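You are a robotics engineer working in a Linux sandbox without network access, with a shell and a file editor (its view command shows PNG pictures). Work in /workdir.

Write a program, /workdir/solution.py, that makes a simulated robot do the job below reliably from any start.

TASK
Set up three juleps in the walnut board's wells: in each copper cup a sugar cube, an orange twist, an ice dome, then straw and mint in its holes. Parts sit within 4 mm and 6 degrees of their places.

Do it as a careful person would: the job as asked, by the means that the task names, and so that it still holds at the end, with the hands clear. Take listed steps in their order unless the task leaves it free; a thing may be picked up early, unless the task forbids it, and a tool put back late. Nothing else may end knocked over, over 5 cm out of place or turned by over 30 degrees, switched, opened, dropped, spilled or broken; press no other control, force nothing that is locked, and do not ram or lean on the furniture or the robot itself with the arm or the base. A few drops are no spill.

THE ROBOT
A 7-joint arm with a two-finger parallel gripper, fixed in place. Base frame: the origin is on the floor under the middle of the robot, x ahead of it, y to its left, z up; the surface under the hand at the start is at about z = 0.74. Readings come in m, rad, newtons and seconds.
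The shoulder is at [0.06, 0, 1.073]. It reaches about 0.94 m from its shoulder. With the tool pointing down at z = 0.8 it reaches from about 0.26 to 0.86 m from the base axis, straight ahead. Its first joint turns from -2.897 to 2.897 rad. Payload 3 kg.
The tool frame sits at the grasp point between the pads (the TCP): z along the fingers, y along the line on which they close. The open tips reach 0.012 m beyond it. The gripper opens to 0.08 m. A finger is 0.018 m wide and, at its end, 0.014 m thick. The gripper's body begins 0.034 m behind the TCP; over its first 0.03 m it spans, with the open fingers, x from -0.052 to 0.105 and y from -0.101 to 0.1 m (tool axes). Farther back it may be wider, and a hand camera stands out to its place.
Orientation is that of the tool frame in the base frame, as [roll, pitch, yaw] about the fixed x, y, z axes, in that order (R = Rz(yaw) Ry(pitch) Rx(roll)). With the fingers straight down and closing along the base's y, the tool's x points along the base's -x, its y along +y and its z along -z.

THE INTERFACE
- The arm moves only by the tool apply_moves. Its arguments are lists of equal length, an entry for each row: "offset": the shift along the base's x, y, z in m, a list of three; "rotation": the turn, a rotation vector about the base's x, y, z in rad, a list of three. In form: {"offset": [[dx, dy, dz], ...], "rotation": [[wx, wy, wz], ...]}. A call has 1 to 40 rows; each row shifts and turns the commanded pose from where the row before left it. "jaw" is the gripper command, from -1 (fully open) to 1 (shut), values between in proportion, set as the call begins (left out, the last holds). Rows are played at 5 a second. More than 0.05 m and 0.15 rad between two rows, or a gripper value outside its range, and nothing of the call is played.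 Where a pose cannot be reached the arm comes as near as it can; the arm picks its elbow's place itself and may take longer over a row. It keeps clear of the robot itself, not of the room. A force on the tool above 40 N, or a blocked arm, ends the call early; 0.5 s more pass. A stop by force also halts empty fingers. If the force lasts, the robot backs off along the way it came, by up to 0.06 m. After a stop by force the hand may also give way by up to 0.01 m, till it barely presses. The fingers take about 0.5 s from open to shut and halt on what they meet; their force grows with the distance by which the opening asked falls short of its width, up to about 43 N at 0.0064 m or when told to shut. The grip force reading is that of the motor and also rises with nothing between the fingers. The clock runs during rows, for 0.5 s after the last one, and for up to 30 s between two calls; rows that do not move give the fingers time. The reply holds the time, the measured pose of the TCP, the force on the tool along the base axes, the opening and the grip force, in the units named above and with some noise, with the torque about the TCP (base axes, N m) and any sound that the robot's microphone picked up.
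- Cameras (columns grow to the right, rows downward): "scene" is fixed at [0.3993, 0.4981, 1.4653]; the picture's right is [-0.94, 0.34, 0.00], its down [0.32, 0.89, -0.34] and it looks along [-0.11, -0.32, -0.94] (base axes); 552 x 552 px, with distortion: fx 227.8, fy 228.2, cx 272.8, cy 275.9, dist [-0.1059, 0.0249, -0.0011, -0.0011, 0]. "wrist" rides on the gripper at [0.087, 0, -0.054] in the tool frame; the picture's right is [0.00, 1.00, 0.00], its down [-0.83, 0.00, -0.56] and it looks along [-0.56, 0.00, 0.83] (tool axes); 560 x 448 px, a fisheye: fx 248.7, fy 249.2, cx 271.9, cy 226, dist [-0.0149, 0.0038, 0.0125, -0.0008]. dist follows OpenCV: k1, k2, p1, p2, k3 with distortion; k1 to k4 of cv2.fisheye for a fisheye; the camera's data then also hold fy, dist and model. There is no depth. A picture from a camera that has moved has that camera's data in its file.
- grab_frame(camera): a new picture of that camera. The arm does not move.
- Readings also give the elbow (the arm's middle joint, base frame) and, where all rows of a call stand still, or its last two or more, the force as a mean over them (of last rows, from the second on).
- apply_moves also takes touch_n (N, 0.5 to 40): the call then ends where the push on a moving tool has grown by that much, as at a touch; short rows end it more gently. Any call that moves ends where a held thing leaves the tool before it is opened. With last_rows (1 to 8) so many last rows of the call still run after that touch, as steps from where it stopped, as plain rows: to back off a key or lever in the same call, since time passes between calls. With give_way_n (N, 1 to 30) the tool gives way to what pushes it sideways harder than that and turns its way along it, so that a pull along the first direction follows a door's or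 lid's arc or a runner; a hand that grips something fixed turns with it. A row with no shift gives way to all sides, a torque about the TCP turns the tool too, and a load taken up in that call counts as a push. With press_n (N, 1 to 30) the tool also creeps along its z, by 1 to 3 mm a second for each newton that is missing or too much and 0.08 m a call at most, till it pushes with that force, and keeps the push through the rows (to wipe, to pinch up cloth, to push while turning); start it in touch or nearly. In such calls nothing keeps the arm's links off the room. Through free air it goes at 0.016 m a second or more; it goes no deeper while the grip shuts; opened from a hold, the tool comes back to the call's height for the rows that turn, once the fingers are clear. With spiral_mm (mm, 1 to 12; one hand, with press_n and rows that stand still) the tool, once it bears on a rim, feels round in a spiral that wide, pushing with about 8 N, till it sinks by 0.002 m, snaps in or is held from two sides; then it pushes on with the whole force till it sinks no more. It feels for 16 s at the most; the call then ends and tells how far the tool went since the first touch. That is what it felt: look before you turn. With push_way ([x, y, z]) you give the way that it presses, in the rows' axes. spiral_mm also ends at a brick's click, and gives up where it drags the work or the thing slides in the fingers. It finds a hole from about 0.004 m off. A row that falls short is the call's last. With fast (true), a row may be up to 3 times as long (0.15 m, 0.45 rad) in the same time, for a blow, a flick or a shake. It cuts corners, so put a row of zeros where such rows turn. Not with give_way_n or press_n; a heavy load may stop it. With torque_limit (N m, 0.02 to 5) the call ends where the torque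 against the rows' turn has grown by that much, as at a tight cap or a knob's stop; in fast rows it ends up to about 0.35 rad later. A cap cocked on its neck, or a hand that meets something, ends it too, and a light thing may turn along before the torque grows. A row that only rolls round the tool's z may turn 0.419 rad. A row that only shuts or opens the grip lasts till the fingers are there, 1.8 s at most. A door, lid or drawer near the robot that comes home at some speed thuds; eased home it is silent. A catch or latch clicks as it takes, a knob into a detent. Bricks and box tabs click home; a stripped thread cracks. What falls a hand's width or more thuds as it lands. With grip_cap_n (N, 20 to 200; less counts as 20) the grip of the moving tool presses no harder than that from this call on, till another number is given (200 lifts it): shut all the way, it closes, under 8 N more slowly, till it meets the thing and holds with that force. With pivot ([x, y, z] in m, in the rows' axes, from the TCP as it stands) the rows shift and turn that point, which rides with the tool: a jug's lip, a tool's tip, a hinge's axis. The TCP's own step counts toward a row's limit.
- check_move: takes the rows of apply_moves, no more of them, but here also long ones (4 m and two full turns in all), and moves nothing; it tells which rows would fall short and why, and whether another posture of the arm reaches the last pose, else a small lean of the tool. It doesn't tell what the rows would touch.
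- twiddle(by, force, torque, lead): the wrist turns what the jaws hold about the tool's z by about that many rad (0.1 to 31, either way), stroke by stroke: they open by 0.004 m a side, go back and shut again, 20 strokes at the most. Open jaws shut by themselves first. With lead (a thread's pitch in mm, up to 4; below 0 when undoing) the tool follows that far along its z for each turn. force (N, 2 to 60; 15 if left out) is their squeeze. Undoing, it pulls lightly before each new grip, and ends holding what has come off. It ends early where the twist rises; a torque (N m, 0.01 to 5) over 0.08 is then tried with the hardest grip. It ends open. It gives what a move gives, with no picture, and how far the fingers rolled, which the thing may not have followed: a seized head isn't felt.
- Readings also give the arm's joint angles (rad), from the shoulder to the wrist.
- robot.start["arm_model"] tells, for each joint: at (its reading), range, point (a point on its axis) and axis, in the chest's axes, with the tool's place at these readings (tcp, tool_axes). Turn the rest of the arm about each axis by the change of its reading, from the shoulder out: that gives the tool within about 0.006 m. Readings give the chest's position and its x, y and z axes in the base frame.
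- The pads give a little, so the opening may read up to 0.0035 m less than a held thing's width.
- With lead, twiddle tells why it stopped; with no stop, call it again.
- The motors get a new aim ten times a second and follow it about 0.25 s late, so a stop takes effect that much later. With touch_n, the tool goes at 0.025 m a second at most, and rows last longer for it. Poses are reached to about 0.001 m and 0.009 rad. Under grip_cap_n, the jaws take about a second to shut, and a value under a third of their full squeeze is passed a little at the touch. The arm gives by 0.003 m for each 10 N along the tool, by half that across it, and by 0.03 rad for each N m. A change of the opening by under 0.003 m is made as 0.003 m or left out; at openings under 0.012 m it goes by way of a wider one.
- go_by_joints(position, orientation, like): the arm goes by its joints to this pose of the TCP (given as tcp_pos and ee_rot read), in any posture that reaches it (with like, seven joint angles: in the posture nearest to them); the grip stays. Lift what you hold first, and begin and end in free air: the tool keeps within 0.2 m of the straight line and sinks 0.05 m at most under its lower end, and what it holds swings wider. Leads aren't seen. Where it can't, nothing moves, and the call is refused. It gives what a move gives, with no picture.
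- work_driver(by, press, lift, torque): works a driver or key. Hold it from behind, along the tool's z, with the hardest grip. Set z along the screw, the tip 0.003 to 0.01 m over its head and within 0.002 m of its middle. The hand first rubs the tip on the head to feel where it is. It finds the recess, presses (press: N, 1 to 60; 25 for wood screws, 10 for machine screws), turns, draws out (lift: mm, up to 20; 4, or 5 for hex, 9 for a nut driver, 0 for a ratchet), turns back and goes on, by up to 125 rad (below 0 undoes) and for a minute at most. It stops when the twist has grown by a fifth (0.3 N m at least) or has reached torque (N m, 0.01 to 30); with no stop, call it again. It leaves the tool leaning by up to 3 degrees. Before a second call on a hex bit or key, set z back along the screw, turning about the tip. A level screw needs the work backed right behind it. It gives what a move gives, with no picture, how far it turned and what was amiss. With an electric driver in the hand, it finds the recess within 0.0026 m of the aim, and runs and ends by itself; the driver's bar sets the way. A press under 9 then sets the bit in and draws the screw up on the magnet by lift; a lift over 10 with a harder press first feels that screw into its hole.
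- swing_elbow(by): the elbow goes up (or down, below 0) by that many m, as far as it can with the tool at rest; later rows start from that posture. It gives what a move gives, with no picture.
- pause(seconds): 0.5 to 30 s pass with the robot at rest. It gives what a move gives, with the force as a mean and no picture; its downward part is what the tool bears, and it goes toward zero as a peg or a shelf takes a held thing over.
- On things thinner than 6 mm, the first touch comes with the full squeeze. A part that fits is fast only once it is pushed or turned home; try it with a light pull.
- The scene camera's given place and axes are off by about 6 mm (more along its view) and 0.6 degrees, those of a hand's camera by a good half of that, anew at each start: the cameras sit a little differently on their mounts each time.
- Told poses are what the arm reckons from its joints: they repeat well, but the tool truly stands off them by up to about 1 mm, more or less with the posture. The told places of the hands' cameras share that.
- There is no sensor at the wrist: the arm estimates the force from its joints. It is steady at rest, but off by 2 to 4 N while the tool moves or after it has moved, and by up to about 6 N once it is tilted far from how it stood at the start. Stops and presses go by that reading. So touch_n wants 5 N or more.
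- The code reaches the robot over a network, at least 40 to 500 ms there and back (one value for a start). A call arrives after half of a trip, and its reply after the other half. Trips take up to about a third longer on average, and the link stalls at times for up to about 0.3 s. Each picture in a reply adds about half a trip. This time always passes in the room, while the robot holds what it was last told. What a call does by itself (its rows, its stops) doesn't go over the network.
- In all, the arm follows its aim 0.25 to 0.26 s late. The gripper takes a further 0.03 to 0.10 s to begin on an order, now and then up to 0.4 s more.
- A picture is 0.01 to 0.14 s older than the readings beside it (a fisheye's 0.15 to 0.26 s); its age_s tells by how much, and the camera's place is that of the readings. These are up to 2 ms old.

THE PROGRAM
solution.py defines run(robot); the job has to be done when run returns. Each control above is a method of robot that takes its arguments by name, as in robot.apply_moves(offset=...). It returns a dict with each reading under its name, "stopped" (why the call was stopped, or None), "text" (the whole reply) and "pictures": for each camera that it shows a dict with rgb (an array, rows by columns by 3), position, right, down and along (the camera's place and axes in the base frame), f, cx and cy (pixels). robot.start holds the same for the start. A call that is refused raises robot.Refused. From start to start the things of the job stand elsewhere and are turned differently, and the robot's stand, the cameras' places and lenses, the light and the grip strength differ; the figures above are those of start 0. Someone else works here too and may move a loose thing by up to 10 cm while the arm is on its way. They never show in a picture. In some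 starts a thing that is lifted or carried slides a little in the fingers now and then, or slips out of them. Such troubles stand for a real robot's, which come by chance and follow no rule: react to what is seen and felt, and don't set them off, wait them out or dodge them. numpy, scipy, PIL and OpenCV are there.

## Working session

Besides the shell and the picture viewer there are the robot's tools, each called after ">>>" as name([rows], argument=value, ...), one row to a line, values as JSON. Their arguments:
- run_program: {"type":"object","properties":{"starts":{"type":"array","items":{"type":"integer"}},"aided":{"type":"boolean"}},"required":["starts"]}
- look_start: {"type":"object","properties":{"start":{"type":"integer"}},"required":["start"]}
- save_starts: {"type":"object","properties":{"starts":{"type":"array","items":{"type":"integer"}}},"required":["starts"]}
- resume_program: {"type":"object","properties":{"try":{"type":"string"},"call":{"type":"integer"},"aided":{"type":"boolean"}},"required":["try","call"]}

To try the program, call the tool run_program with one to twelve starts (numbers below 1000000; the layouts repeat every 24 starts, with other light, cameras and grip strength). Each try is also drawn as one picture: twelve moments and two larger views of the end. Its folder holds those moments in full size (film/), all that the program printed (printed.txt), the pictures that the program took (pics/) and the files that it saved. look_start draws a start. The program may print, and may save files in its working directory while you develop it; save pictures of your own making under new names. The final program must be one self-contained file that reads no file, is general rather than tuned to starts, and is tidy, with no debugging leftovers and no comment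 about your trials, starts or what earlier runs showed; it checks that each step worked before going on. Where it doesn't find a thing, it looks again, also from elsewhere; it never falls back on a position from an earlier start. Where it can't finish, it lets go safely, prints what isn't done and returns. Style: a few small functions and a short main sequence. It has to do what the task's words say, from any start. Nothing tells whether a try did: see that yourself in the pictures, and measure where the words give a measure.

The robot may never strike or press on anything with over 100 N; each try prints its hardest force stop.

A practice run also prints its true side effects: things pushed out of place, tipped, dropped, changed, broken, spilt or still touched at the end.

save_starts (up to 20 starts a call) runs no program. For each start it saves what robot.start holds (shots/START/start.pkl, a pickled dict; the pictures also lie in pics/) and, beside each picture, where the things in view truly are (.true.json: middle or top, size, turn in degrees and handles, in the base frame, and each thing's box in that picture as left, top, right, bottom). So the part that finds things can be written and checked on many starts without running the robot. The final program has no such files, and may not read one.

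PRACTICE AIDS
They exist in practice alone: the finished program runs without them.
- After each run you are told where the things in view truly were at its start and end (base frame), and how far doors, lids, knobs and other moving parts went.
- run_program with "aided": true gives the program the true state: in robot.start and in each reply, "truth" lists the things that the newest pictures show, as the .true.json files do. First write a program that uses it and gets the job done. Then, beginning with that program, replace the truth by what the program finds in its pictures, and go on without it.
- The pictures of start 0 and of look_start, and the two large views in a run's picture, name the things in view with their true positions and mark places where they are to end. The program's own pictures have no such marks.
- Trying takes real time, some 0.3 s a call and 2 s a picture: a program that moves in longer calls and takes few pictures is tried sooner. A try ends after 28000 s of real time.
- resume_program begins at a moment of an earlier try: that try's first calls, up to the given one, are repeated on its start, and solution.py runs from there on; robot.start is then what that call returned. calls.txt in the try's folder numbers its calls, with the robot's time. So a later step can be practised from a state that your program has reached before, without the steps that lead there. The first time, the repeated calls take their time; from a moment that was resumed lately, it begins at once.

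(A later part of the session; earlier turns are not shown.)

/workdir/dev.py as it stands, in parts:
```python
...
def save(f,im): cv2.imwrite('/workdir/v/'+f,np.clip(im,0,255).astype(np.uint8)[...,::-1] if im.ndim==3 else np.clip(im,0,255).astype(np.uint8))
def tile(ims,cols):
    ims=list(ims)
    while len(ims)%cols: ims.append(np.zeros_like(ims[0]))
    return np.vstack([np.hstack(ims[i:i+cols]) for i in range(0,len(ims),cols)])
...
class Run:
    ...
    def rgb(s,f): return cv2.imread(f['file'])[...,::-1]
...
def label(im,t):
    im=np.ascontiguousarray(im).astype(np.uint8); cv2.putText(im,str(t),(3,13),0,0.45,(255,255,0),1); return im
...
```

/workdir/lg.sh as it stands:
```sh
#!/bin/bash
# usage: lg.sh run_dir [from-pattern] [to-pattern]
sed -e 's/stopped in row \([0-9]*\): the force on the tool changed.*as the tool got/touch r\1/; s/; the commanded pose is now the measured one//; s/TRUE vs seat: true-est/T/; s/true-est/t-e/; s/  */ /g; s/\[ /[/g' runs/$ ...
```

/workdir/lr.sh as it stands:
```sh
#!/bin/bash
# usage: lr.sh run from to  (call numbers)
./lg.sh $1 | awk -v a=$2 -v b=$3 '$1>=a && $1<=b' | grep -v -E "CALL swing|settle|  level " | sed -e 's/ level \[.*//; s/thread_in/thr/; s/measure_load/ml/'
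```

>>> run_program(starts=[156,157,158,159,160,161,162,163,164,165,166,167], aided=true)

```text
start 156: the program ran to its end; ended at 2368 s after 1411 calls; force stops 0; side effects: none; picture: runs/063_start156/film.png
truly, at the start (base frame, m): walnut serving board middle [0.369, 0.46, 0.751], turned -48.0 degrees; copper julep cup middle [0.191, 0.61, 0.787], turned -102.0 degrees; white sugar cube middle [0.509, 0.341, 0.751], turned -45.0 degrees; orange twist middle [0.541, 0.309, 0.751], turned -51.0 degrees; crushed ice dome middle [0.404, 0.636, 0.784], turned -51.0 degrees; black paper straw middle [0.657, 0.493, 0.808], turned -48.0 degrees; mint stalk middle [0.461, 0.72, 0.749], turned 40.0 degrees; copper julep cup middle [0.271, 0.686, 0.787], turned 142.0 degrees; white sugar cube middle [0.542, 0.375, 0.751], turned -38.0 degrees; orange twist middle [0.574, 0.342, 0.751], turned -45.0 degrees; crushed ice dome middle [0.46, 0.568, 0.784], turned -51.0 degrees; black paper straw middle [0.69, 0.456, 0.808], turned -48.0 degrees; mint stalk middle [0.379, 0.28, 0.749], turned -123.0 degrees; copper julep cup middle [0.346, 0.784, 0.787], turned 22.0 degrees; white sugar cube middle [0.575, 0.408, 0.751], turned -31.0 degrees; orange twist middle [0.607, 0.375, 0.751], turned -39.0 degrees
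truly, at the end (base frame, m): walnut serving board middle [0.369, 0.46, 0.751], turned -48.0 degrees; copper julep cup middle [0.368, 0.461, 0.799], turned -150.0 degrees; crushed ice dome middle [0.368, 0.461, 0.837], turned -47.0 degrees; black paper straw middle [0.377, 0.452, 0.881], turned -92.0 degrees; mint stalk middle [0.302, 0.533, 0.881], turned -3.0 degrees; copper julep cup middle [0.427, 0.396, 0.799], turned 4.0 degrees; crushed ice dome middle [0.309, 0.526, 0.837], turned -48.0 degrees; black paper straw middle [0.435, 0.387, 0.881], turned -84.0 degrees; mint stalk middle [0.361, 0.468, 0.881], turned -4.0 degrees; copper julep cup middle [0.31, 0.527, 0.799], turned -71.0 degrees; crushed ice dome middle [0.427, 0.396, 0.837], turned -48.0 degrees; black paper straw middle [0.318, 0.517, 0.882], turned -92.0 degrees; mint stalk middle [0.421, 0.407, 0.881], turned -78.0 degrees; ice pan middle [0.46, 0.568, 0.745], turned -51.0 degrees; sugar dish middle [0.56, 0.36, 0.744], turned 45.0 degrees

start 157: the program ran to its end; ended at 3322 s after 2122 calls; force stops 0; side effects: none; picture: runs/063_start157/film.png
truly, at the start (base frame, m): walnut serving board middle [0.2, 0.469, 0.751], turned -131.0 degrees; copper julep cup middle [0.132, 0.613, 0.787], turned -85.0 degrees; white sugar cube middle [0.417, 0.364, 0.751], turned -42.0 degrees; orange twist middle [0.451, 0.333, 0.751], turned -48.0 degrees; crushed ice dome middle [0.322, 0.706, 0.784], turned -49.0 degrees; black paper straw middle [0.575, 0.582, 0.808], turned -39.0 degrees; mint stalk middle [0.294, 0.389, 0.749], turned 150.0 degrees; copper julep cup middle [0.174, 0.754, 0.787], turned -22.0 degrees; white sugar cube middle [0.448, 0.399,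 0.751], turned -35.0 degrees; orange twist middle [0.482, 0.368, 0.751], turned -42.0 degrees; crushed ice dome middle [0.38, 0.64, 0.784], turned -49.0 degrees; black paper straw middle [0.614, 0.551, 0.808], turned -39.0 degrees; mint stalk middle [0.414, 0.718, 0.749], turned -125.0 degrees; copper julep cup middle [0.261, 0.804, 0.787], turned -130.0 degrees; white sugar cube middle [0.48, 0.433, 0.751], turned -28.0 degrees; orange twist middle [0.514, 0.402, 0.751], turned -36.0 degrees
truly, at the end (base frame, m): walnut serving board middle [0.2, 0.469, 0.751], turned -131.0 degrees; copper julep cup middle [0.201, 0.469, 0.799], turned 144.0 degrees; crushed ice dome middle [0.259, 0.537, 0.837], turned -131.0 degrees; black paper straw middle [0.134, 0.393, 0.881], turned 134.0 degrees; mint stalk middle [0.207, 0.476, 0.881], turned -3.0 degrees; copper julep cup middle [0.143, 0.402, 0.799], turned 58.0 degrees; crushed ice dome middle [0.2, 0.469, 0.837], turned -130.0 degrees; black paper straw middle [0.192, 0.46, 0.881], turned -167.0 degrees; mint stalk middle [0.266, 0.544, 0.881], turned -40.0 degrees; copper julep cup middle [0.258, 0.536, 0.799], turned 8.0 degrees; crushed ice dome middle [0.142, 0.402, 0.837], turned -131.0 degrees; black paper straw middle [0.25, 0.528, 0.881], turned 157.0 degrees; mint stalk middle [0.152, 0.414, 0.881], turned 73.0 degrees; ice pan middle [0.38, 0.64, 0.745], turned -49.0 degrees; green bitters bottle middle [0.067, 0.753, 0.792], turned -45.0 degrees

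start 158: the program ran to its end; ended at 2114 s after 1471 calls; force stops 0; side effects: none; picture: runs/063_start158/film.png
truly, at the start (base frame, m): walnut serving board middle [0.34, 0.497, 0.751], turned -44.0 degrees; copper julep cup middle [0.211, 0.687, 0.787], turned 23.0 degrees; white sugar cube middle [0.519, 0.393, 0.751], turned -41.0 degrees; orange twist middle [0.554, 0.362, 0.751], turned -47.0 degrees; crushed ice dome middle [0.394, 0.709, 0.784], turned -45.0 degrees; black paper straw middle [0.651, 0.561, 0.808], turned -46.0 degrees; mint stalk middle [0.338, 0.322, 0.749], turned 71.0 degrees; copper julep cup middle [0.29, 0.739, 0.787], turned 148.0 degrees; white sugar cube middle [0.55, 0.428, 0.751], turned -34.0 degrees; orange twist middle [0.585, 0.397, 0.751], turned -41.0 degrees; crushed ice dome middle [0.456, 0.647, 0.784], turned -45.0 degrees; black paper straw middle [0.685, 0.525, 0.808], turned -46.0 degrees; mint stalk middle [0.468, 0.243, 0.749], turned -22.0 degrees; copper julep cup middle [0.353, 0.827, 0.787], turned 87.0 degrees; white sugar cube middle [0.582, 0.463, 0.751], turned -27.0 degrees; orange twist middle [0.616, 0.432, 0.751], turned -35.0 degrees
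truly, at the end (base frame, m): walnut serving board middle [0.34, 0.497, 0.751], turned -44.0 degrees; copper julep cup middle [0.404, 0.436, 0.799], turned -22.0 degrees; crushed ice dome middle [0.34, 0.499, 0.837], turned -44.0 degrees; black paper straw middle [0.349, 0.49, 0.881], turned 172.0 degrees; mint stalk middle [0.393, 0.446, 0.881], turned 78.0 degrees; copper julep cup middle [0.34, 0.498, 0.799], turned 104.0 degrees; crushed ice dome middle [0.405, 0.436, 0.837], turned -44.0 degrees; black paper straw middle [0.286, 0.548, 0.881], turned -174.0 degrees; mint stalk middle [0.332, 0.505, 0.881], turned 1.0 degrees; copper julep cup middle [0.276, 0.558, 0.799], turned -76.0 degrees; crushed ice dome middle [0.276, 0.558, 0.837], turned -45.0 degrees; black paper straw middle [0.414, 0.428, 0.881], turned -163.0 degrees; mint stalk middle [0.269, 0.564, 0.881], turned -1.0 degrees; ice pan middle [0.456, 0.647, 0.745], turned -45.0 degrees; sugar dish middle [0.567, 0.412, 0.744], turned 48.0 degrees

start 159: the program ran to its end; ended at 2210 s after 1283 calls; force stops 0; side effects: none; picture: runs/063_start159/film.png
truly, at the start (base frame, m): walnut serving board middle [0.562, 0.17, 0.751], turned -89.0 degrees; copper julep cup middle [0.733, 0.383, 0.787], turned -68.0 degrees; white sugar cube middle [0.555, -0.009, 0.751], turned -92.0 degrees; orange twist middle [0.553, -0.055, 0.751], turned -98.0 degrees; crushed ice dome middle [0.676, 0.275, 0.784], turned -88.0 degrees; black paper straw middle [0.767, 0.007, 0.808], turned -94.0 degrees; mint stalk middle [0.449, -0.069, 0.749], turned 178.0 degrees; copper julep cup middle [0.614, 0.375, 0.787], turned 14.0 degrees; white sugar cube middle [0.602, -0.011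, 0.751], turned -85.0 degrees; orange twist middle [0.6, -0.057, 0.751], turned -92.0 degrees; crushed ice dome middle [0.68, 0.187, 0.784], turned -88.0 degrees; black paper straw middle [0.764, -0.043, 0.808], turned -94.0 degrees; mint stalk middle [0.42, 0.144, 0.749], turned 3.0 degrees; copper julep cup middle [0.428, 0.324, 0.787], turned -38.0 degrees; white sugar cube middle [0.649, -0.012, 0.751], turned -78.0 degrees; orange twist middle [0.647, -0.058, 0.751], turned -86.0 degrees
truly, at the end (base frame, m): walnut serving board middle [0.562, 0.17, 0.751], turned -89.0 degrees; copper julep cup middle [0.563, 0.171, 0.799], turned -157.0 degrees; crushed ice dome middle [0.563, 0.083, 0.837], turned -89.0 degrees; black paper straw middle [0.563, 0.158, 0.881], turned 148.0 degrees; mint stalk middle [0.564, 0.093, 0.881], turned -43.0 degrees; copper julep cup middle [0.56, 0.259, 0.799], turned -74.0 degrees; crushed ice dome middle [0.562, 0.17, 0.837], turned -89.0 degrees; black paper straw middle [0.56, 0.246, 0.881], turned 163.0 degrees; mint stalk middle [0.562, 0.18, 0.881], turned -43.0 degrees; copper julep cup middle [0.564, 0.083, 0.799], turned -127.0 degrees; crushed ice dome middle [0.56, 0.259, 0.837], turned -89.0 degrees; black paper straw middle [0.563, 0.071, 0.881], turned 146.0 degrees; mint stalk middle [0.403, -0.318, 0.749], turned 90.0 degrees; ice pan middle [0.68, 0.187, 0.745], turned -88.0 degrees; sugar dish middle [0.604, -0.034, 0.744], turned -2.0 degrees; leaflet middle [0.905, 0.173, 0.873], turned -92.0 degrees

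start 160: the program ran to its end; ended at 2760 s after 1783 calls; force stops 0; side effects: none; picture: runs/063_start160/film.png
truly, at the start (base frame, m): walnut serving board middle [0.459, 0.295, 0.751], turned 13.0 degrees; copper julep cup middle [0.539, 0.426, 0.787], turned 93.0 degrees; white sugar cube middle [0.428, 0.16, 0.751], turned -123.0 degrees; orange twist middle [0.404, 0.121, 0.751], turned -129.0 degrees; crushed ice dome middle [0.68, 0.373, 0.784], turned -90.0 degrees; black paper straw middle [0.766, 0.111, 0.808], turned -88.0 degrees; mint stalk middle [0.397, -0.01, 0.749], turned -106.0 degrees; copper julep cup middle [0.417, 0.438, 0.787], turned 51.0 degrees; white sugar cube middle [0.468, 0.134, 0.751], turned -116.0 degrees; orange twist middle [0.443, 0.096, 0.751], turned -123.0 degrees; crushed ice dome middle [0.68, 0.285, 0.784], turned -90.0 degrees; black paper straw middle [0.768, 0.061, 0.808], turned -88.0 degrees; mint stalk middle [0.788, 0.221, 0.763], turned -3.0 degrees; copper julep cup middle [0.665, 0.492, 0.787], turned -36.0 degrees; white sugar cube middle [0.508, 0.109, 0.751], turned -109.0 degrees; orange twist middle [0.483, 0.07, 0.751], turned -117.0 degrees
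truly, at the end (base frame, m): walnut serving board middle [0.459, 0.295, 0.751], turned 13.0 degrees; copper julep cup middle [0.459, 0.296, 0.799], turned -74.0 degrees; crushed ice dome middle [0.373, 0.276, 0.837], turned -167.0 degrees; black paper straw middle [0.361, 0.274, 0.881], turned 57.0 degrees; mint stalk middle [0.473, 0.3, 0.881], turned -44.0 degrees; copper julep cup middle [0.545, 0.315, 0.799], turned -160.0 degrees; crushed ice dome middle [0.545, 0.314, 0.837], turned -168.0 degrees; black paper straw middle [0.446, 0.293, 0.881], turned 58.0 degrees; mint stalk middle [0.388, 0.279, 0.881], turned -84.0 degrees; copper julep cup middle [0.374, 0.276, 0.799], turned 112.0 degrees; crushed ice dome middle [0.459, 0.296, 0.837], turned -167.0 degrees; black paper straw middle [0.532, 0.312, 0.881], turned 106.0 degrees; mint stalk middle [0.561, 0.317, 0.881], turned -77.0 degrees; sugar dish middle [0.46, 0.112, 0.744], turned -32.0 degrees; ice pan middle [0.679, 0.285, 0.745], turned -90.0 degrees; green bitters bottle middle [0.53, 0.585, 0.792], turned -90.0 degrees

start 161: the program ran to its end; ended at 2808 s after 1702 calls; force stops 0; side effects: none; picture: runs/063_start161/film.png
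truly, at the start (base frame, m): walnut serving board middle [0.56, 0.12, 0.751], turned -90.0 degrees; copper julep cup middle [0.612, 0.329, 0.787], turned -146.0 degrees; white sugar cube middle [0.484, -0.079, 0.751], turned -96.0 degrees; orange twist middle [0.479, -0.124, 0.751], turned -102.0 degrees; crushed ice dome middle [0.68, 0.223, 0.784], turned -90.0 degrees; black paper straw middle [0.776, -0.057, 0.808], turned -85.0 degrees; mint stalk middle [0.436, 0.128, 0.749], turned -136.0 degrees; copper julep cup middle [0.779, 0.131, 0.787], turned -84.0 degrees; white sugar cube middle [0.53, -0.084, 0.751], turned -89.0 degrees; orange twist middle [0.525, -0.129, 0.751], turned -96.0 degrees; crushed ice dome middle [0.68, 0.135, 0.784], turned -90.0 degrees; black paper straw middle [0.78, -0.107, 0.808], turned -85.0 degrees; mint stalk middle [0.788, 0.234, 0.749], turned 28.0 degrees; copper julep cup middle [0.717, 0.347, 0.787], turned 100.0 degrees; white sugar cube middle [0.577, -0.089, 0.751], turned -82.0 degrees; orange twist middle [0.572, -0.135, 0.751], turned -90.0 degrees
truly, at the end (base frame, m): walnut serving board middle [0.56, 0.12, 0.751], turned -90.0 degrees; copper julep cup middle [0.561, 0.032, 0.799], turned 124.0 degrees; crushed ice dome middle [0.562, 0.033, 0.837], turned -90.0 degrees; black paper straw middle [0.56, 0.196, 0.881], turned -170.0 degrees; mint stalk middle [0.561, 0.043, 0.881], turned 126.0 degrees; copper julep cup middle [0.561, 0.208, 0.799], turned -165.0 degrees; crushed ice dome middle [0.56, 0.122, 0.837], turned -90.0 degrees; black paper straw middle [0.56, 0.109, 0.881], turned 138.0 degrees; mint stalk middle [0.56, 0.131, 0.881], turned -46.0 degrees; copper julep cup middle [0.56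, 0.121, 0.799], turned 10.0 degrees; crushed ice dome middle [0.561, 0.208, 0.837], turned -91.0 degrees; black paper straw middle [0.562, 0.02, 0.882], turned 139.0 degrees; mint stalk middle [0.561, 0.223, 0.881], turned 78.0 degrees; ice pan middle [0.68, 0.135, 0.745], turned -90.0 degrees; sugar dish middle [0.527, -0.107, 0.744], turned -7.0 degrees; green bitters bottle middle [0.53, 0.435, 0.792], turned -90.0 degrees

start 162: the program ran to its end; ended at 2197 s after 1413 calls; force stops 0; side effects: none; picture: runs/063_start162/film.png
truly, at the start (base frame, m): walnut serving board middle [0.55, 0.13, 0.751], turned -93.0 degrees; copper julep cup middle [0.421, 0.214, 0.787], turned 40.0 degrees; white sugar cube middle [0.553, -0.07, 0.751], turned -82.0 degrees; orange twist middle [0.56, -0.115, 0.751], turned -88.0 degrees; crushed ice dome middle [0.68, 0.223, 0.784], turned -90.0 degrees; black paper straw middle [0.77, -0.064, 0.808], turned -84.0 degrees; mint stalk middle [0.412, 0.033, 0.749], turned 12.0 degrees; copper julep cup middle [0.628, 0.338, 0.787], turned 4.0 degrees; white sugar cube middle [0.6, -0.063, 0.751], turned -75.0 degrees; orange twist middle [0.607, -0.108, 0.751], turned -82.0 degrees; crushed ice dome middle [0.68, 0.135, 0.784], turned -90.0 degrees; black paper straw middle [0.775, -0.114, 0.808], turned -84.0 degrees; mint stalk middle [0.627, -0.16, 0.749], turned -83.0 degrees; copper julep cup middle [0.742, 0.36, 0.787], turned 143.0 degrees; white sugar cube middle [0.646, -0.056, 0.751], turned -68.0 degrees; orange twist middle [0.653, -0.102, 0.751], turned -76.0 degrees
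truly, at the end (base frame, m): walnut serving board middle [0.549, 0.13, 0.751], turned -93.0 degrees; copper julep cup middle [0.549, 0.13, 0.799], turned -53.0 degrees; crushed ice dome middle [0.548, 0.13, 0.837], turned -92.0 degrees; black paper straw middle [0.456, 0.198, 0.743], turned 15.0 degrees; mint stalk middle [0.546, 0.058, 0.881], turned -48.0 degrees; copper julep cup middle [0.553, 0.218, 0.799], turned -104.0 degrees; crushed ice dome middle [0.554, 0.218, 0.837], turned -92.0 degrees; black paper straw middle [0.548, 0.118, 0.881], turned 138.0 degrees; mint stalk middle [0.554, 0.233, 0.881], turned 8.0 degrees; copper julep cup middle [0.544, 0.042, 0.799], turned 50.0 degrees; crushed ice dome middle [0.545, 0.043, 0.837], turned -93.0 degrees; black paper straw middle [0.545, 0.03, 0.881], turned 123.0 degrees; mint stalk middle [0.551, 0.145, 0.881], turned 98.0 degrees; ice pan middle [0.68, 0.135, 0.745], turned -90.0 degrees; sugar dish middle [0.603, -0.086, 0.744], turned 8.0 degrees; green bitters bottle middle [0.53, 0.435, 0.792], turned -90.0 degrees

start 163: the program ran to its end; ended at 2233 s after 1498 calls; force stops 0; side effects: none; picture: runs/063_start163/film.png
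truly, at the start (base frame, m): walnut serving board middle [0.462, 0.257, 0.751], turned 0.0 degrees; copper julep cup middle [0.569, 0.497, 0.787], turned 114.0 degrees; white sugar cube middle [0.43, 0.125, 0.751], turned -83.0 degrees; orange twist middle [0.436, 0.079, 0.751], turned -89.0 degrees; crushed ice dome middle [0.677, 0.408, 0.784], turned -92.0 degrees; black paper straw middle [0.762, 0.13, 0.808], turned -88.0 degrees; mint stalk middle [0.752, 0.284, 0.749], turned 175.0 degrees; copper julep cup middle [0.453, 0.427, 0.787], turned 20.0 degrees; white sugar cube middle [0.476, 0.13, 0.751], turned -76.0 degrees; orange twist middle [0.482, 0.085, 0.751], turned -83.0 degrees; crushed ice dome middle [0.675, 0.32, 0.784], turned -92.0 degrees; black paper straw middle [0.764, 0.08, 0.808], turned -88.0 degrees; mint stalk middle [0.796, 0.246, 0.749], turned 154.0 degrees; copper julep cup middle [0.766, 0.547, 0.787], turned -10.0 degrees; white sugar cube middle [0.523, 0.136, 0.751], turned -69.0 degrees; orange twist middle [0.529, 0.091, 0.751], turned -77.0 degrees
truly, at the end (base frame, m): walnut serving board middle [0.462, 0.257, 0.751], turned 0.0 degrees; copper julep cup middle [0.462, 0.256, 0.799], turned -126.0 degrees; crushed ice dome middle [0.375, 0.256, 0.837], turned -180.0 degrees; black paper straw middle [0.537, 0.255, 0.882], turned 101.0 degrees; mint stalk middle [0.56, 0.256, 0.881], turned -54.0 degrees; copper julep cup middle [0.374, 0.255, 0.799], turned 150.0 degrees; crushed ice dome middle [0.55, 0.256, 0.837], turned -180.0 degrees; black paper straw middle [0.451, 0.257, 0.881], turned 46.0 degrees; mint stalk middle [0.384, 0.256, 0.88], turned 83.0 degrees; copper julep cup middle [0.55, 0.256, 0.799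], turned 110.0 degrees; crushed ice dome middle [0.462, 0.257, 0.837], turned -180.0 degrees; black paper straw middle [0.363, 0.256, 0.881], turned -2.0 degrees; mint stalk middle [0.472, 0.257, 0.881], turned -84.0 degrees; sugar dish middle [0.483, 0.108, 0.744], turned 8.0 degrees; ice pan middle [0.675, 0.32, 0.745], turned -92.0 degrees

start 164: the program ran to its end; ended at 2104 s after 1471 calls; force stops 0; side effects: jl mint1 broken; picture: runs/063_start164/film.png
truly, at the start (base frame, m): walnut serving board middle [0.255, 0.532, 0.751], turned 161.0 degrees; copper julep cup middle [0.044, 0.486, 0.787], turned 68.0 degrees; white sugar cube middle [0.453, 0.473, 0.751], turned 3.0 degrees; orange twist middle [0.499, 0.476, 0.751], turned -3.0 degrees; crushed ice dome middle [0.177, 0.68, 0.784], turned 0.0 degrees; black paper straw middle [0.449, 0.748, 0.808], turned 4.0 degrees; mint stalk middle [0.583, 0.439, 0.749], turned 10.0 degrees; copper julep cup middle [0.054, 0.649, 0.787], turned 4.0 degrees; white sugar cube middle [0.45, 0.52, 0.751], turned 10.0 degrees; orange twist middle [0.496, 0.523, 0.751], turned 3.0 degrees; crushed ice dome middle [0.265, 0.68, 0.784], turned 0.0 degrees; black paper straw middle [0.498, 0.752, 0.808], turned 4.0 degrees; mint stalk middle [0.188, 0.774, 0.749], turned 81.0 degrees; copper julep cup middle [0.003, 0.738, 0.787], turned -26.0 degrees; white sugar cube middle [0.448, 0.567, 0.751], turned 17.0 degrees; orange twist middle [0.493, 0.569, 0.751], turned 9.0 degrees
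truly, at the end (base frame, m): walnut serving board middle [0.255, 0.532, 0.751], turned 161.0 degrees; copper julep cup middle [0.338, 0.502, 0.799], turned 48.0 degrees; crushed ice dome middle [0.171, 0.562, 0.837], turned -20.0 degrees; black paper straw middle [0.349, 0.498, 0.881], turned -86.0 degrees; mint stalk middle [0.328, 0.506, 0.881], turned 101.0 degrees; copper julep cup middle [0.172, 0.562, 0.799], turned -15.0 degrees; crushed ice dome middle [0.256, 0.53, 0.837], turned -21.0 degrees; black paper straw middle [0.268, 0.526, 0.881], turned -81.0 degrees; mint stalk middle [0.162, 0.563, 0.877], turned 115.0 degrees; copper julep cup middle [0.255, 0.531, 0.799], turned -106.0 degrees; crushed ice dome middle [0.338, 0.502, 0.837], turned -19.0 degrees; black paper straw middle [0.183, 0.558, 0.881], turned -51.0 degrees; mint stalk middle [0.247, 0.534, 0.881], turned 111.0 degrees; ice pan middle [0.265, 0.68, 0.745], turned 0.0 degrees; sugar dish middle [0.473, 0.524, 0.744], turned 94.0 degrees; green bitters bottle middle [-0.035, 0.53, 0.792], turned 0.0 degrees

start 165: the program ran to its end; ended at 3207 s after 1728 calls; force stops 0; side effects: none; picture: runs/063_start165/film.png
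truly, at the start (base frame, m): walnut serving board middle [0.242, 0.483, 0.751], turned -136.0 degrees; copper julep cup middle [0.075, 0.714, 0.787], turned -167.0 degrees; white sugar cube middle [0.382, 0.447, 0.751], turned -38.0 degrees; orange twist middle [0.418, 0.419, 0.751], turned -44.0 degrees; crushed ice dome middle [0.296, 0.766, 0.784], turned -52.0 degrees; black paper straw middle [0.523, 0.614, 0.808], turned -45.0 degrees; mint stalk middle [0.569, 0.483, 0.749], turned 124.0 degrees; copper julep cup middle [0.144, 0.612, 0.787], turned -55.0 degrees; white sugar cube middle [0.411, 0.484, 0.751], turned -31.0 degrees; orange twist middle [0.447, 0.456, 0.751], turned -38.0 degrees; crushed ice dome middle [0.35, 0.697, 0.784], turned -52.0 degrees; black paper straw middle [0.558, 0.579, 0.808], turned -45.0 degrees; mint stalk middle [0.255, 0.667, 0.749], turned -152.0 degrees; copper julep cup middle [0.226, 0.823, 0.787], turned 46.0 degrees; white sugar cube middle [0.44, 0.521, 0.751], turned -24.0 degrees; orange twist middle [0.476, 0.493, 0.751], turned -32.0 degrees
truly, at the end (base frame, m): walnut serving board middle [0.242, 0.483, 0.751], turned -137.0 degrees; crushed ice dome middle [0.305, 0.544, 0.837], turned -136.0 degrees; black paper straw middle [0.232, 0.474, 0.881], turned -171.0 degrees; mint stalk middle [0.316, 0.555, 0.881], turned 26.0 degrees; copper julep cup middle [0.241, 0.483, 0.799], turned 169.0 degrees; crushed ice dome middle [0.241, 0.483, 0.837], turned -135.0 degrees; black paper straw middle [0.295, 0.536, 0.881], turned -172.0 degrees; mint stalk middle [0.252, 0.493, 0.881], turned 0.0 degrees; copper julep cup middle [0.305, 0.544, 0.799], turned -151.0 degrees; crushed ice dome middle [0.177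, 0.422, 0.837], turned -136.0 degrees; black paper straw middle [0.168, 0.414, 0.881], turned -172.0 degrees; mint stalk middle [0.189, 0.433, 0.881], turned -15.0 degrees; sugar dish middle [0.432, 0.472, 0.744], turned 53.0 degrees; ice pan middle [0.35, 0.697, 0.745], turned -52.0 degrees

start 166: the program ran to its end; ended at 2113 s after 1418 calls; force stops 3, the hardest at 56 N; side effects: jl mint2 broken; picture: runs/063_start166/film.png
truly, at the start (base frame, m): walnut serving board middle [0.443, 0.13, 0.751], turned -10.0 degrees; copper julep cup middle [0.441, 0.283, 0.787], turned 163.0 degrees; white sugar cube middle [0.577, -0.135, 0.751], turned -92.0 degrees; orange twist middle [0.576, -0.181, 0.751], turned -98.0 degrees; crushed ice dome middle [0.679, 0.188, 0.784], turned -89.0 degrees; black paper straw middle [0.793, -0.059, 0.808], turned -92.0 degrees; mint stalk middle [0.504, -0.022, 0.749], turned -16.0 degrees; copper julep cup middle [0.621, 0.284, 0.787], turned 36.0 degrees; white sugar cube middle [0.624, -0.136, 0.751], turned -85.0 degrees; orange twist middle [0.623, -0.182, 0.751], turned -92.0 degrees; crushed ice dome middle [0.679, 0.1, 0.784], turned -89.0 degrees; black paper straw middle [0.792, -0.109, 0.808], turned -92.0 degrees; mint stalk middle [0.762, 0.078, 0.749], turned 29.0 degrees; copper julep cup middle [0.739, 0.335, 0.787], turned -169.0 degrees; white sugar cube middle [0.671, -0.137, 0.751], turned -78.0 degrees; orange twist middle [0.67, -0.183, 0.751], turned -86.0 degrees
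truly, at the end (base frame, m): walnut serving board middle [0.443, 0.131, 0.751], turned -10.0 degrees; copper julep cup middle [0.53, 0.117, 0.799], turned 154.0 degrees; crushed ice dome middle [0.53, 0.116, 0.837], turned -16.0 degrees; black paper straw middle [0.542, 0.111, 0.881], turned -88.0 degrees; mint stalk middle [0.516, 0.123, 0.881], turned 42.0 degrees; copper julep cup middle [0.356, 0.146, 0.799], turned 175.0 degrees; crushed ice dome middle [0.356, 0.147, 0.837], turned -10.0 degrees; black paper straw middle [0.456, 0.127, 0.881], turned -82.0 degrees; mint stalk middle [0.346, 0.146, 0.88], turned -109.0 degrees; copper julep cup middle [0.443, 0.13, 0.799], turned 48.0 degrees; orange twist middle [0.672, -0.183, 0.751], turned -85.0 degrees; crushed ice dome middle [0.444, 0.13, 0.837], turned -10.0 degrees; black paper straw middle [0.369, 0.145, 0.881], turned 92.0 degrees; mint stalk middle [0.769, -0.169, 0.804], turned -91.0 degrees; green bitters bottle middle [0.53, 0.385, 0.792], turned -90.0 degrees; ice pan middle [0.679, 0.1, 0.745], turned -89.0 degrees

start 167: the program ran to its end; ended at 2369 s after 1475 calls; force stops 0; side effects: none; picture: runs/063_start167/film.png
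truly, at the start (base frame, m): walnut serving board middle [0.429, 0.045, 0.751], turned -178.0 degrees; copper julep cup middle [0.458, 0.179, 0.787], turned -110.0 degrees; white sugar cube middle [0.557, -0.11, 0.751], turned -97.0 degrees; orange twist middle [0.551, -0.156, 0.751], turned -103.0 degrees; crushed ice dome middle [0.682, 0.176, 0.784], turned -93.0 degrees; black paper straw middle [0.765, -0.117, 0.808], turned -89.0 degrees; mint stalk middle [0.786, 0.133, 0.749], turned -153.0 degrees; copper julep cup middle [0.567, 0.297, 0.787], turned -145.0 degrees; white sugar cube middle [0.603, -0.116, 0.751], turned -90.0 degrees; orange twist middle [0.598, -0.161, 0.751], turned -97.0 degrees; crushed ice dome middle [0.678, 0.088, 0.784], turned -93.0 degrees; black paper straw middle [0.765, -0.167, 0.808], turned -89.0 degrees; mint stalk middle [0.503, -0.1, 0.758], turned -103.0 degrees; copper julep cup middle [0.743, 0.298, 0.787], turned -98.0 degrees; white sugar cube middle [0.65, -0.122, 0.751], turned -83.0 degrees; orange twist middle [0.644, -0.167, 0.751], turned -91.0 degrees
truly, at the end (base frame, m): walnut serving board middle [0.429, 0.045, 0.751], turned -178.0 degrees; copper julep cup middle [0.342, 0.043, 0.799], turned 26.0 degrees; crushed ice dome middle [0.342, 0.043, 0.837], turned -179.0 degrees; black paper straw middle [0.329, 0.043, 0.881], turned -179.0 degrees; mint stalk middle [0.44, 0.045, 0.881], turned -85.0 degrees; copper julep cup middle [0.517, 0.047, 0.799], turned -23.0 degrees; crushed ice dome middle [0.43, 0.045, 0.837], turned -179.0 degrees; black paper straw middle [0.492, 0.133, 0.743], turned 110.0 degrees; mint stalk middle [0.352, 0.046, 0.881], turned -119.0 degrees; copper julep cup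 middle [0.43, 0.045, 0.799], turned 83.0 degrees; crushed ice dome middle [0.517, 0.048, 0.837], turned -177.0 degrees; black paper straw middle [0.417, 0.046, 0.881], turned -35.0 degrees; mint stalk middle [0.527, 0.048, 0.881], turned -88.0 degrees; ice pan middle [0.678, 0.088, 0.745], turned -93.0 degrees; sugar dish middle [0.606, -0.14, 0.744], turned -7.0 degrees
```

```bash
cd /workdir; ./sm.sh 063 | cut -c1-330
```

```text
== 063_start156 1409 calls 2401 s
   straw0 @827 844:trouble: straw isn't where (1.0 0 0)
   stalk2 @1374 laid (3.3 0 3)*2
   stalk1 @1385 (5.2 0 6 X) (1.6 0 3)*2
   stalk0 @1396 laid (2.7 0 7 X) (1.8 0 4)*2
== 063_start157 2119 calls 3496 s
   cube2 @244 327:trouble: mint isn't where  369:trouble: fingers missed mi laid poke*4 (c 0.7 1 0)
   cube0 @572 poke*5 (c 1.6 1 0)
   twist0 @806 poke*17 1117:trouble: mint isn't where  poke*3 (c 1.9 2 0)(t 1.3 0 60 X)
   dome2 @1209 (340.3 82 0 X)
   straw0 @1545 1674:trouble: fingers missed st (88.9 0 0 X)
   stalk2 @2079 (196.5 0 83 X)*2 (85.5 0 3 X)
   stalk1 @2093 laid (4.2 0 7 X) (2.6 0 3)*2
   stalk0 @2104 laid (4.1 0 4 X) (1.0 0 3)*2
== 063_start158 1471 calls 2334 s
   cube1 @311 poke*3 (c 2.4 1 0)
   cube0 @481 poke*5 (c 1.1 1 0)
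   dome0 @833 (87.0 0 0 X)
   straw2 @877 (283.6 0 0 X)
   stalk2 @1438 (6.0 0 8 X) (2.3 0 3)*2
   stalk1 @1447 laid (3.1 0 7 X) (1.2 0 3)*2
   stalk0 @1456 laid (88.9 0 3 X)*3
== 063_start159 1280 calls 2246 s
   cube0 @366 poke*2 (c 1.8 0 0)
   dome0 @672 (86.3 0 0 X)
   straw2 @714 (224.9 0 0 X)
   stalk2 @1194 laid (3.1 0 7 X) (1.4 0 3)*2
   stalk1 @1203 (3.0 0 7 X) (2.0 0 3)*2
   stalk0 @1212 1194:trouble: no mint can be fo*2 1276:not done: mint of julep 1
== 063_start160 1782 calls 2888 s
   cube2 @221 laid poke*5 (c 2.6 1 0)
   cube0 @549 poke*3 (c 0.2 1 0)
   twist0 @796 824:trouble: twist has rolled  (c 0.4 0 0)(t 1.3 1 0)
   dome2 @866 885:trouble: dome slipped from (0.5 0 0)
   dome1 @932 (88.5 0 0 X)
   straw0 @1151 (88.1 0 0 X)
   stalk2 @1743 laid (4.1 0 4 X) (1.4 0 3)*2
   stalk1 @1756 (3.8 0 5) (1.9 0 3)*2
   stalk0 @1767 laid (87.2 0 3 X)*3
== 063_start161 1702 calls 2858 s
   cup0 @182 198:trouble: cup slipped from  (1.1 0 0)
   cube2 @268 poke*3 (c 1.2 1 0)
   cube1 @412 poke*3 (c 1.1 2 0)
   cube0 @524 poke (c 2.0 1 0)
   twist2 @638 poke*3 (c 1.3 1 0)(t 1.8 1 0)
   dome2 @813 829:trouble: dome slipped from (2.5 0 0)
   dome0 @914 (86.9 0 0 X)
   straw2 @956 (240.8 0 0 X)
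   stalk2 @1666 laid (6.4 0 8 X) (2.5 0 3) (1.9 0 3)*2
   stalk1 @1675 (5.6 0 8 X) (1.4 0 2)*2
   stalk0 @1686 laid (89.4 0 2 X)*3
== 063_start162 1413 calls 2340 s
   cube2 @218 poke*7 (c 1.7 0 0)
   dome2 @607 (172.4 3 0 X)
   straw2 @725 (254.0 0 0 X)
   straw0 @948 c (87.2 0 0 X) 948:trouble: straw didn't arri 948:trouble: straw is out of r*2
   stalk2 @1375 (4.5 0 8 X) (2.8 0 6) (3.7 0 3)*3
   stalk1 @1389 laid (84.3 0 3 X)*3
   stalk0 @1400 laid (5.8 0 8 X) (2.9 0 3)*2 1409:not done: straw of julep 1
== 063_start163 1497 calls 2390 s
   cup2 @78 94:trouble: cup slipped from  c (1.2 0 0)
   cube2 @288 laid (c 2.1 0 0)
   cube1 @415 poke*5 (c 0.9 2 0)
   dome1 @770 (88.3 0 0 X)
   straw2 @848 (425.9 0 0 X)
   stalk2 @1465 1044:trouble: fingers missed mi laid (5.2 0 8 X) (4.9 0 6 X) (3.0 0 2)*2
   stalk1 @1477 (90.8 0 2 X)*2 (85.2 0 5 X)
   stalk0 @1486 1356:trouble: mint isn't where  laid (4.8 0 8 X) (2.9 0 5)*2
== 063_start164 1471 calls 2253 s
   dome2 @575 (200.6 20 0 X)
   dome1 @618 647:trouble: dome isn't where  (2.1 0 0)
   straw0 @875 (86.6 0 0 X)
   stalk2 @1401 (3.0 0 6) (3.2 0 7 X) (0.9 0 3) (0.3 0 3)
   stalk1 @1413 laid (88.1 0 3 X)*3 (87.8 0 3 X)*2
   stalk0 @1458 1243:trouble: fingers missed mi laid (6.9 0 5 X) (6.5 0 6 X) (4.7 0 3 X)*2
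== 063_start165 1725 calls 3370 s
   cube2 @222 laid poke*5 (c 2.6 1 0)
   cube1 @419 poke*7 (c 2.5 0 0)
   dome2 @760 (328.1 84 0 X)
   straw2 @876 (413.3 0 0 X)
   stalk2 @1621 1219:trouble: fingers met somet (278.6 0 83 X)*2 (90.5 0 4 X)*2
   stalk1 @1665 (2.6 0 5) (4.0 0 8 X) (3.6 0 8 X) (2.6 0 3) (3.4 0 4) (1.7 0 3)
   stalk0 @1712 laid (5.4 0 7 X) (3.7 0 6) (3.5 0 6) (2.8 0 3)*2
== 063_start166 1418 calls 2305 s
   cup2 @78 c (1.5 0 0)
   cube0 @407 421:trouble: mint isn't where  poke*2 (c 1.5 2 0)
   twist0 @627 604:trouble: mint isn't where *2 627:trouble: arm met something 639:trouble: arm couldn't get  651:trouble: arm met something
   dome2 @722 653:trouble: arm met something (0.9 0 0)
   dome1 @653 (243.5 79 0 X)
   straw2 @758 772:trouble: straw isn't where (1.7 0 0)
   straw0 @955 (88.6 0 0 X)
   stalk2 @1226 (3.9 0 7 X) (1.7 0 3) (3.8 0 8 X) (1.2 0 2)
   stalk1 @1271 1217:trouble: arm met something*2
   stalk0 @1283 1226:trouble: arm met something laid (4.7 0 8 X) (2.6 0 4) 1416:not done: twist of julep 1 1416:not done: mint of julep 2
== 063_start167 1474 calls 2465 s
   cube2 @219 laid poke*2 (c 1.7 1 0)
   dome0 @662 (87.3 1 0 X)
   straw1 @778 (87.8 0 0 X)
   straw0 @1010 c (162.9 0 90 X) 946:trouble: straw didn't arri 1010:trouble: no straw can be f*2
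   stalk2 @1432 (4.1 0 8 X) (2.9 0 3)*2
   stalk1 @1446 laid (5.3 0 8 X) (1.1 0 3)*2
   stalk0 @1461 laid (88.9 0 3 X)*4 1472:not done: straw of julep 1
```

```bash
cd /workdir && ./lr.sh 063_start162 850 950 | cut -c1-160; echo; ./lr.sh 063_start167 860 948 | cut -c1-160
```

```text
851  held thr/feel_in off [1.1 0.5 0.1] tilt 0/0 yaw 5 w 7.0 f 1.1
862  inspect straw 1 T [-0.7 0.8 -0.2] yaw 5 tilt 0 | seen foot [-0.1 -1.8 0.1] mid [-0. -1.7 0.1] yaw 2.8 tilt 0.1 q 1.00
862  FIT straw 0
862  plan [768.9 -65.5 808.2] 0.0 tilt 0.00
867  CALL go_by_joints time_s: 1230.0 tcp_pos: [0.5299, -0.0107, 1.0899] ee_rot: [3.141, -0.15, 3.14] contact_force: [0.2,
867  UNWIND
873  close t-e [-0.1 1. -0.2] yaw 6 tilt 0
902  pinch True 0.007 1.9
907  held fetch off [0.5 1.4 -0.8] tilt 0/0 yaw 7 w 7.0 f 1.6
907  slide 1.0
909  held thr/ml off [1.4 0.5 0.2] tilt 0/0 yaw -7 w 7.0 f 1.8
909  fit_held q 1.00 moved [-0.4 -0.3 -0. ] t-e [0.7 1.6 -0.4] yaw -7 tilt 0
911  held thr off [1.6 0.9 0.1] tilt 0/0 yaw -7 w 7.0 f 1.8
911  slide 5.5
911  dome off [-0.1 -0.4]
916  held thr/feel_in off [1. 0.1 6.3] tilt 0/0 yaw -7 w 7.0 f 1.9
916  slide 9.7
917  CAUGHT
919  held thr/ml off [1.8 -0.2 16.2] tilt 0/0 yaw -7 w 7.0 f 1.7
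919  fit_held q 1.00 moved [7.8 0.3 -0.3] t-e [-0.3 -0.9 -16.3] yaw -7 tilt 0
921  held thr off [-1.1 0.1 16. ] tilt 4/0 yaw -7 w 7.0 f 2.3
921  dome off [0.1 -0.8]
927  held thr/feel_in off [-6. 0.6 17.5] tilt 9/0 yaw 3 w 6.8 f 1.1
930  held thr/feel_in off [-11. -0. 21.2] tilt 14/0 yaw 3 w 6.8 f 1.1
941  inspect straw 0 T [-4.9 -87.1 -0.2] yaw 5 tilt 0 | seen None
948  about [array([506.2, 89.6, 807.7])]
948  PRINT trouble: the straw didn't arrive in its place
948  plan [506.2 89.6 807.7] inf
948  PRINT trouble: the straw is out of reach
948  FIT again straw 0
948  plan [506.2 89.6 807.7] inf
948  PRINT trouble: the straw is out of reach
948  FIT mint stalk 2
948  choose [410.7 32.3 749.5] 0.2 [0. -0. 1.]
948  choose [774.7 42.3 749.9] 5.7 [-5. 0. 6.5]
948  choose [623.6 -160.1 749.5] 2.3 [-8.5 -0. 1. ]
948  raking [774.7 42.3 749.9] 2.3 [-64. 13.6 0. ]

863  inspect straw 1 T [-87.8 -2.1 -0.2] yaw -1 tilt 0 | seen foot [-1.3 -1. -0.1] mid [-1.1 -1. -0.1] yaw -1.6 tilt 0.2 q 1.00
863  FIT straw 0
863  plan [765. -166.5 808.2] 0.0 tilt 0.00
870  close t-e [-0.5 -1.2 -0.2] yaw 1 tilt 0
892  pinch True 0.0071 1.7
897  held fetch off [0.2 -0.3 1.5] tilt 0/0 yaw -1 w 7.1 f 0.7
897  slide -1.1
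899  held thr/ml off [-0.1 0.4 0.9] tilt 0/0 yaw -1 w 7.1 f 0.7
899  fit_held q 1.00 moved [-0.3 -1. -0. ] t-e [0. -1.3 -0.5] yaw -1 tilt 0
901  held thr off [0.6 0.7 0.9] tilt 0/0 yaw -1 w 7.1 f 0.9
901  slide 4.3
901  dome off [-0.2 0.4]
909  held thr/feel_in off [0.5 1.5 4.7] tilt 0/0 yaw -1 w 7.1 f 0.7
909  slide 9.5
910  CAUGHT
912  held thr/ml off [0.3 0.8 15.1] tilt 0/0 yaw -1 w 7.1 f 1.1
912  fit_held q 1.00 moved [7.4 0.2 -0.2] t-e [-2.4 -0.6 -15.2] yaw -1 tilt 0
914  held thr off [-2.6 0.7 15.1] tilt 4/0 yaw -1 w 7.1 f 1.7
914  dome off [-0.4 0.4]
919  held thr/feel_in off [-7. 0.8 16.8] tilt 9/0 yaw 0 w 7.1 f 0.7
922  held thr/feel_in off [-11.6 0.3 18.3] tilt 13/0 yaw 0 w 7.1 f 1.0
928  CALL go_by_joints time_s: 1451.9 tcp_pos: [0.527, 0.0511, 1.0901] ee_rot: [3.14, 0.298, 2.386] contact_force: [1.2, 1.
928  UNWIND
936  inspect straw 0 T [-11.8 85.4 -138.2] yaw 3 tilt 90 | seen None
944  CALL go_by_joints time_s: 1482.5 tcp_pos: [0.5299, 0.0023, 1.0897] ee_rot: [-3.142, -0.15, 0.384] contact_force: [1.9,
944  UNWIND
946  about []
946  PRINT trouble: the straw didn't arrive in its place
```

```bash
cd /workdir && cat > t187.py <<'E'
from dev import *
ims=[]
for name,calls in (('063_start162',(909,911,916,919)),('063_start167',(899,901,909,912))):
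    r=Run(name)
    for f in r.F:
        if f['call'] in calls:
            im=r.rgb(f)[230:380,190:360]; ims.append(label(cv2.resize(im,None,fx=2.5,fy=2.5,interpolation=cv2.INTER_CUBIC),f['call']))
save('a.png',tile(ims,4))
E
python3 t187.py; ls t1[4-7]*.py | xargs grep -l slide_of
```

```text
t160.py
```

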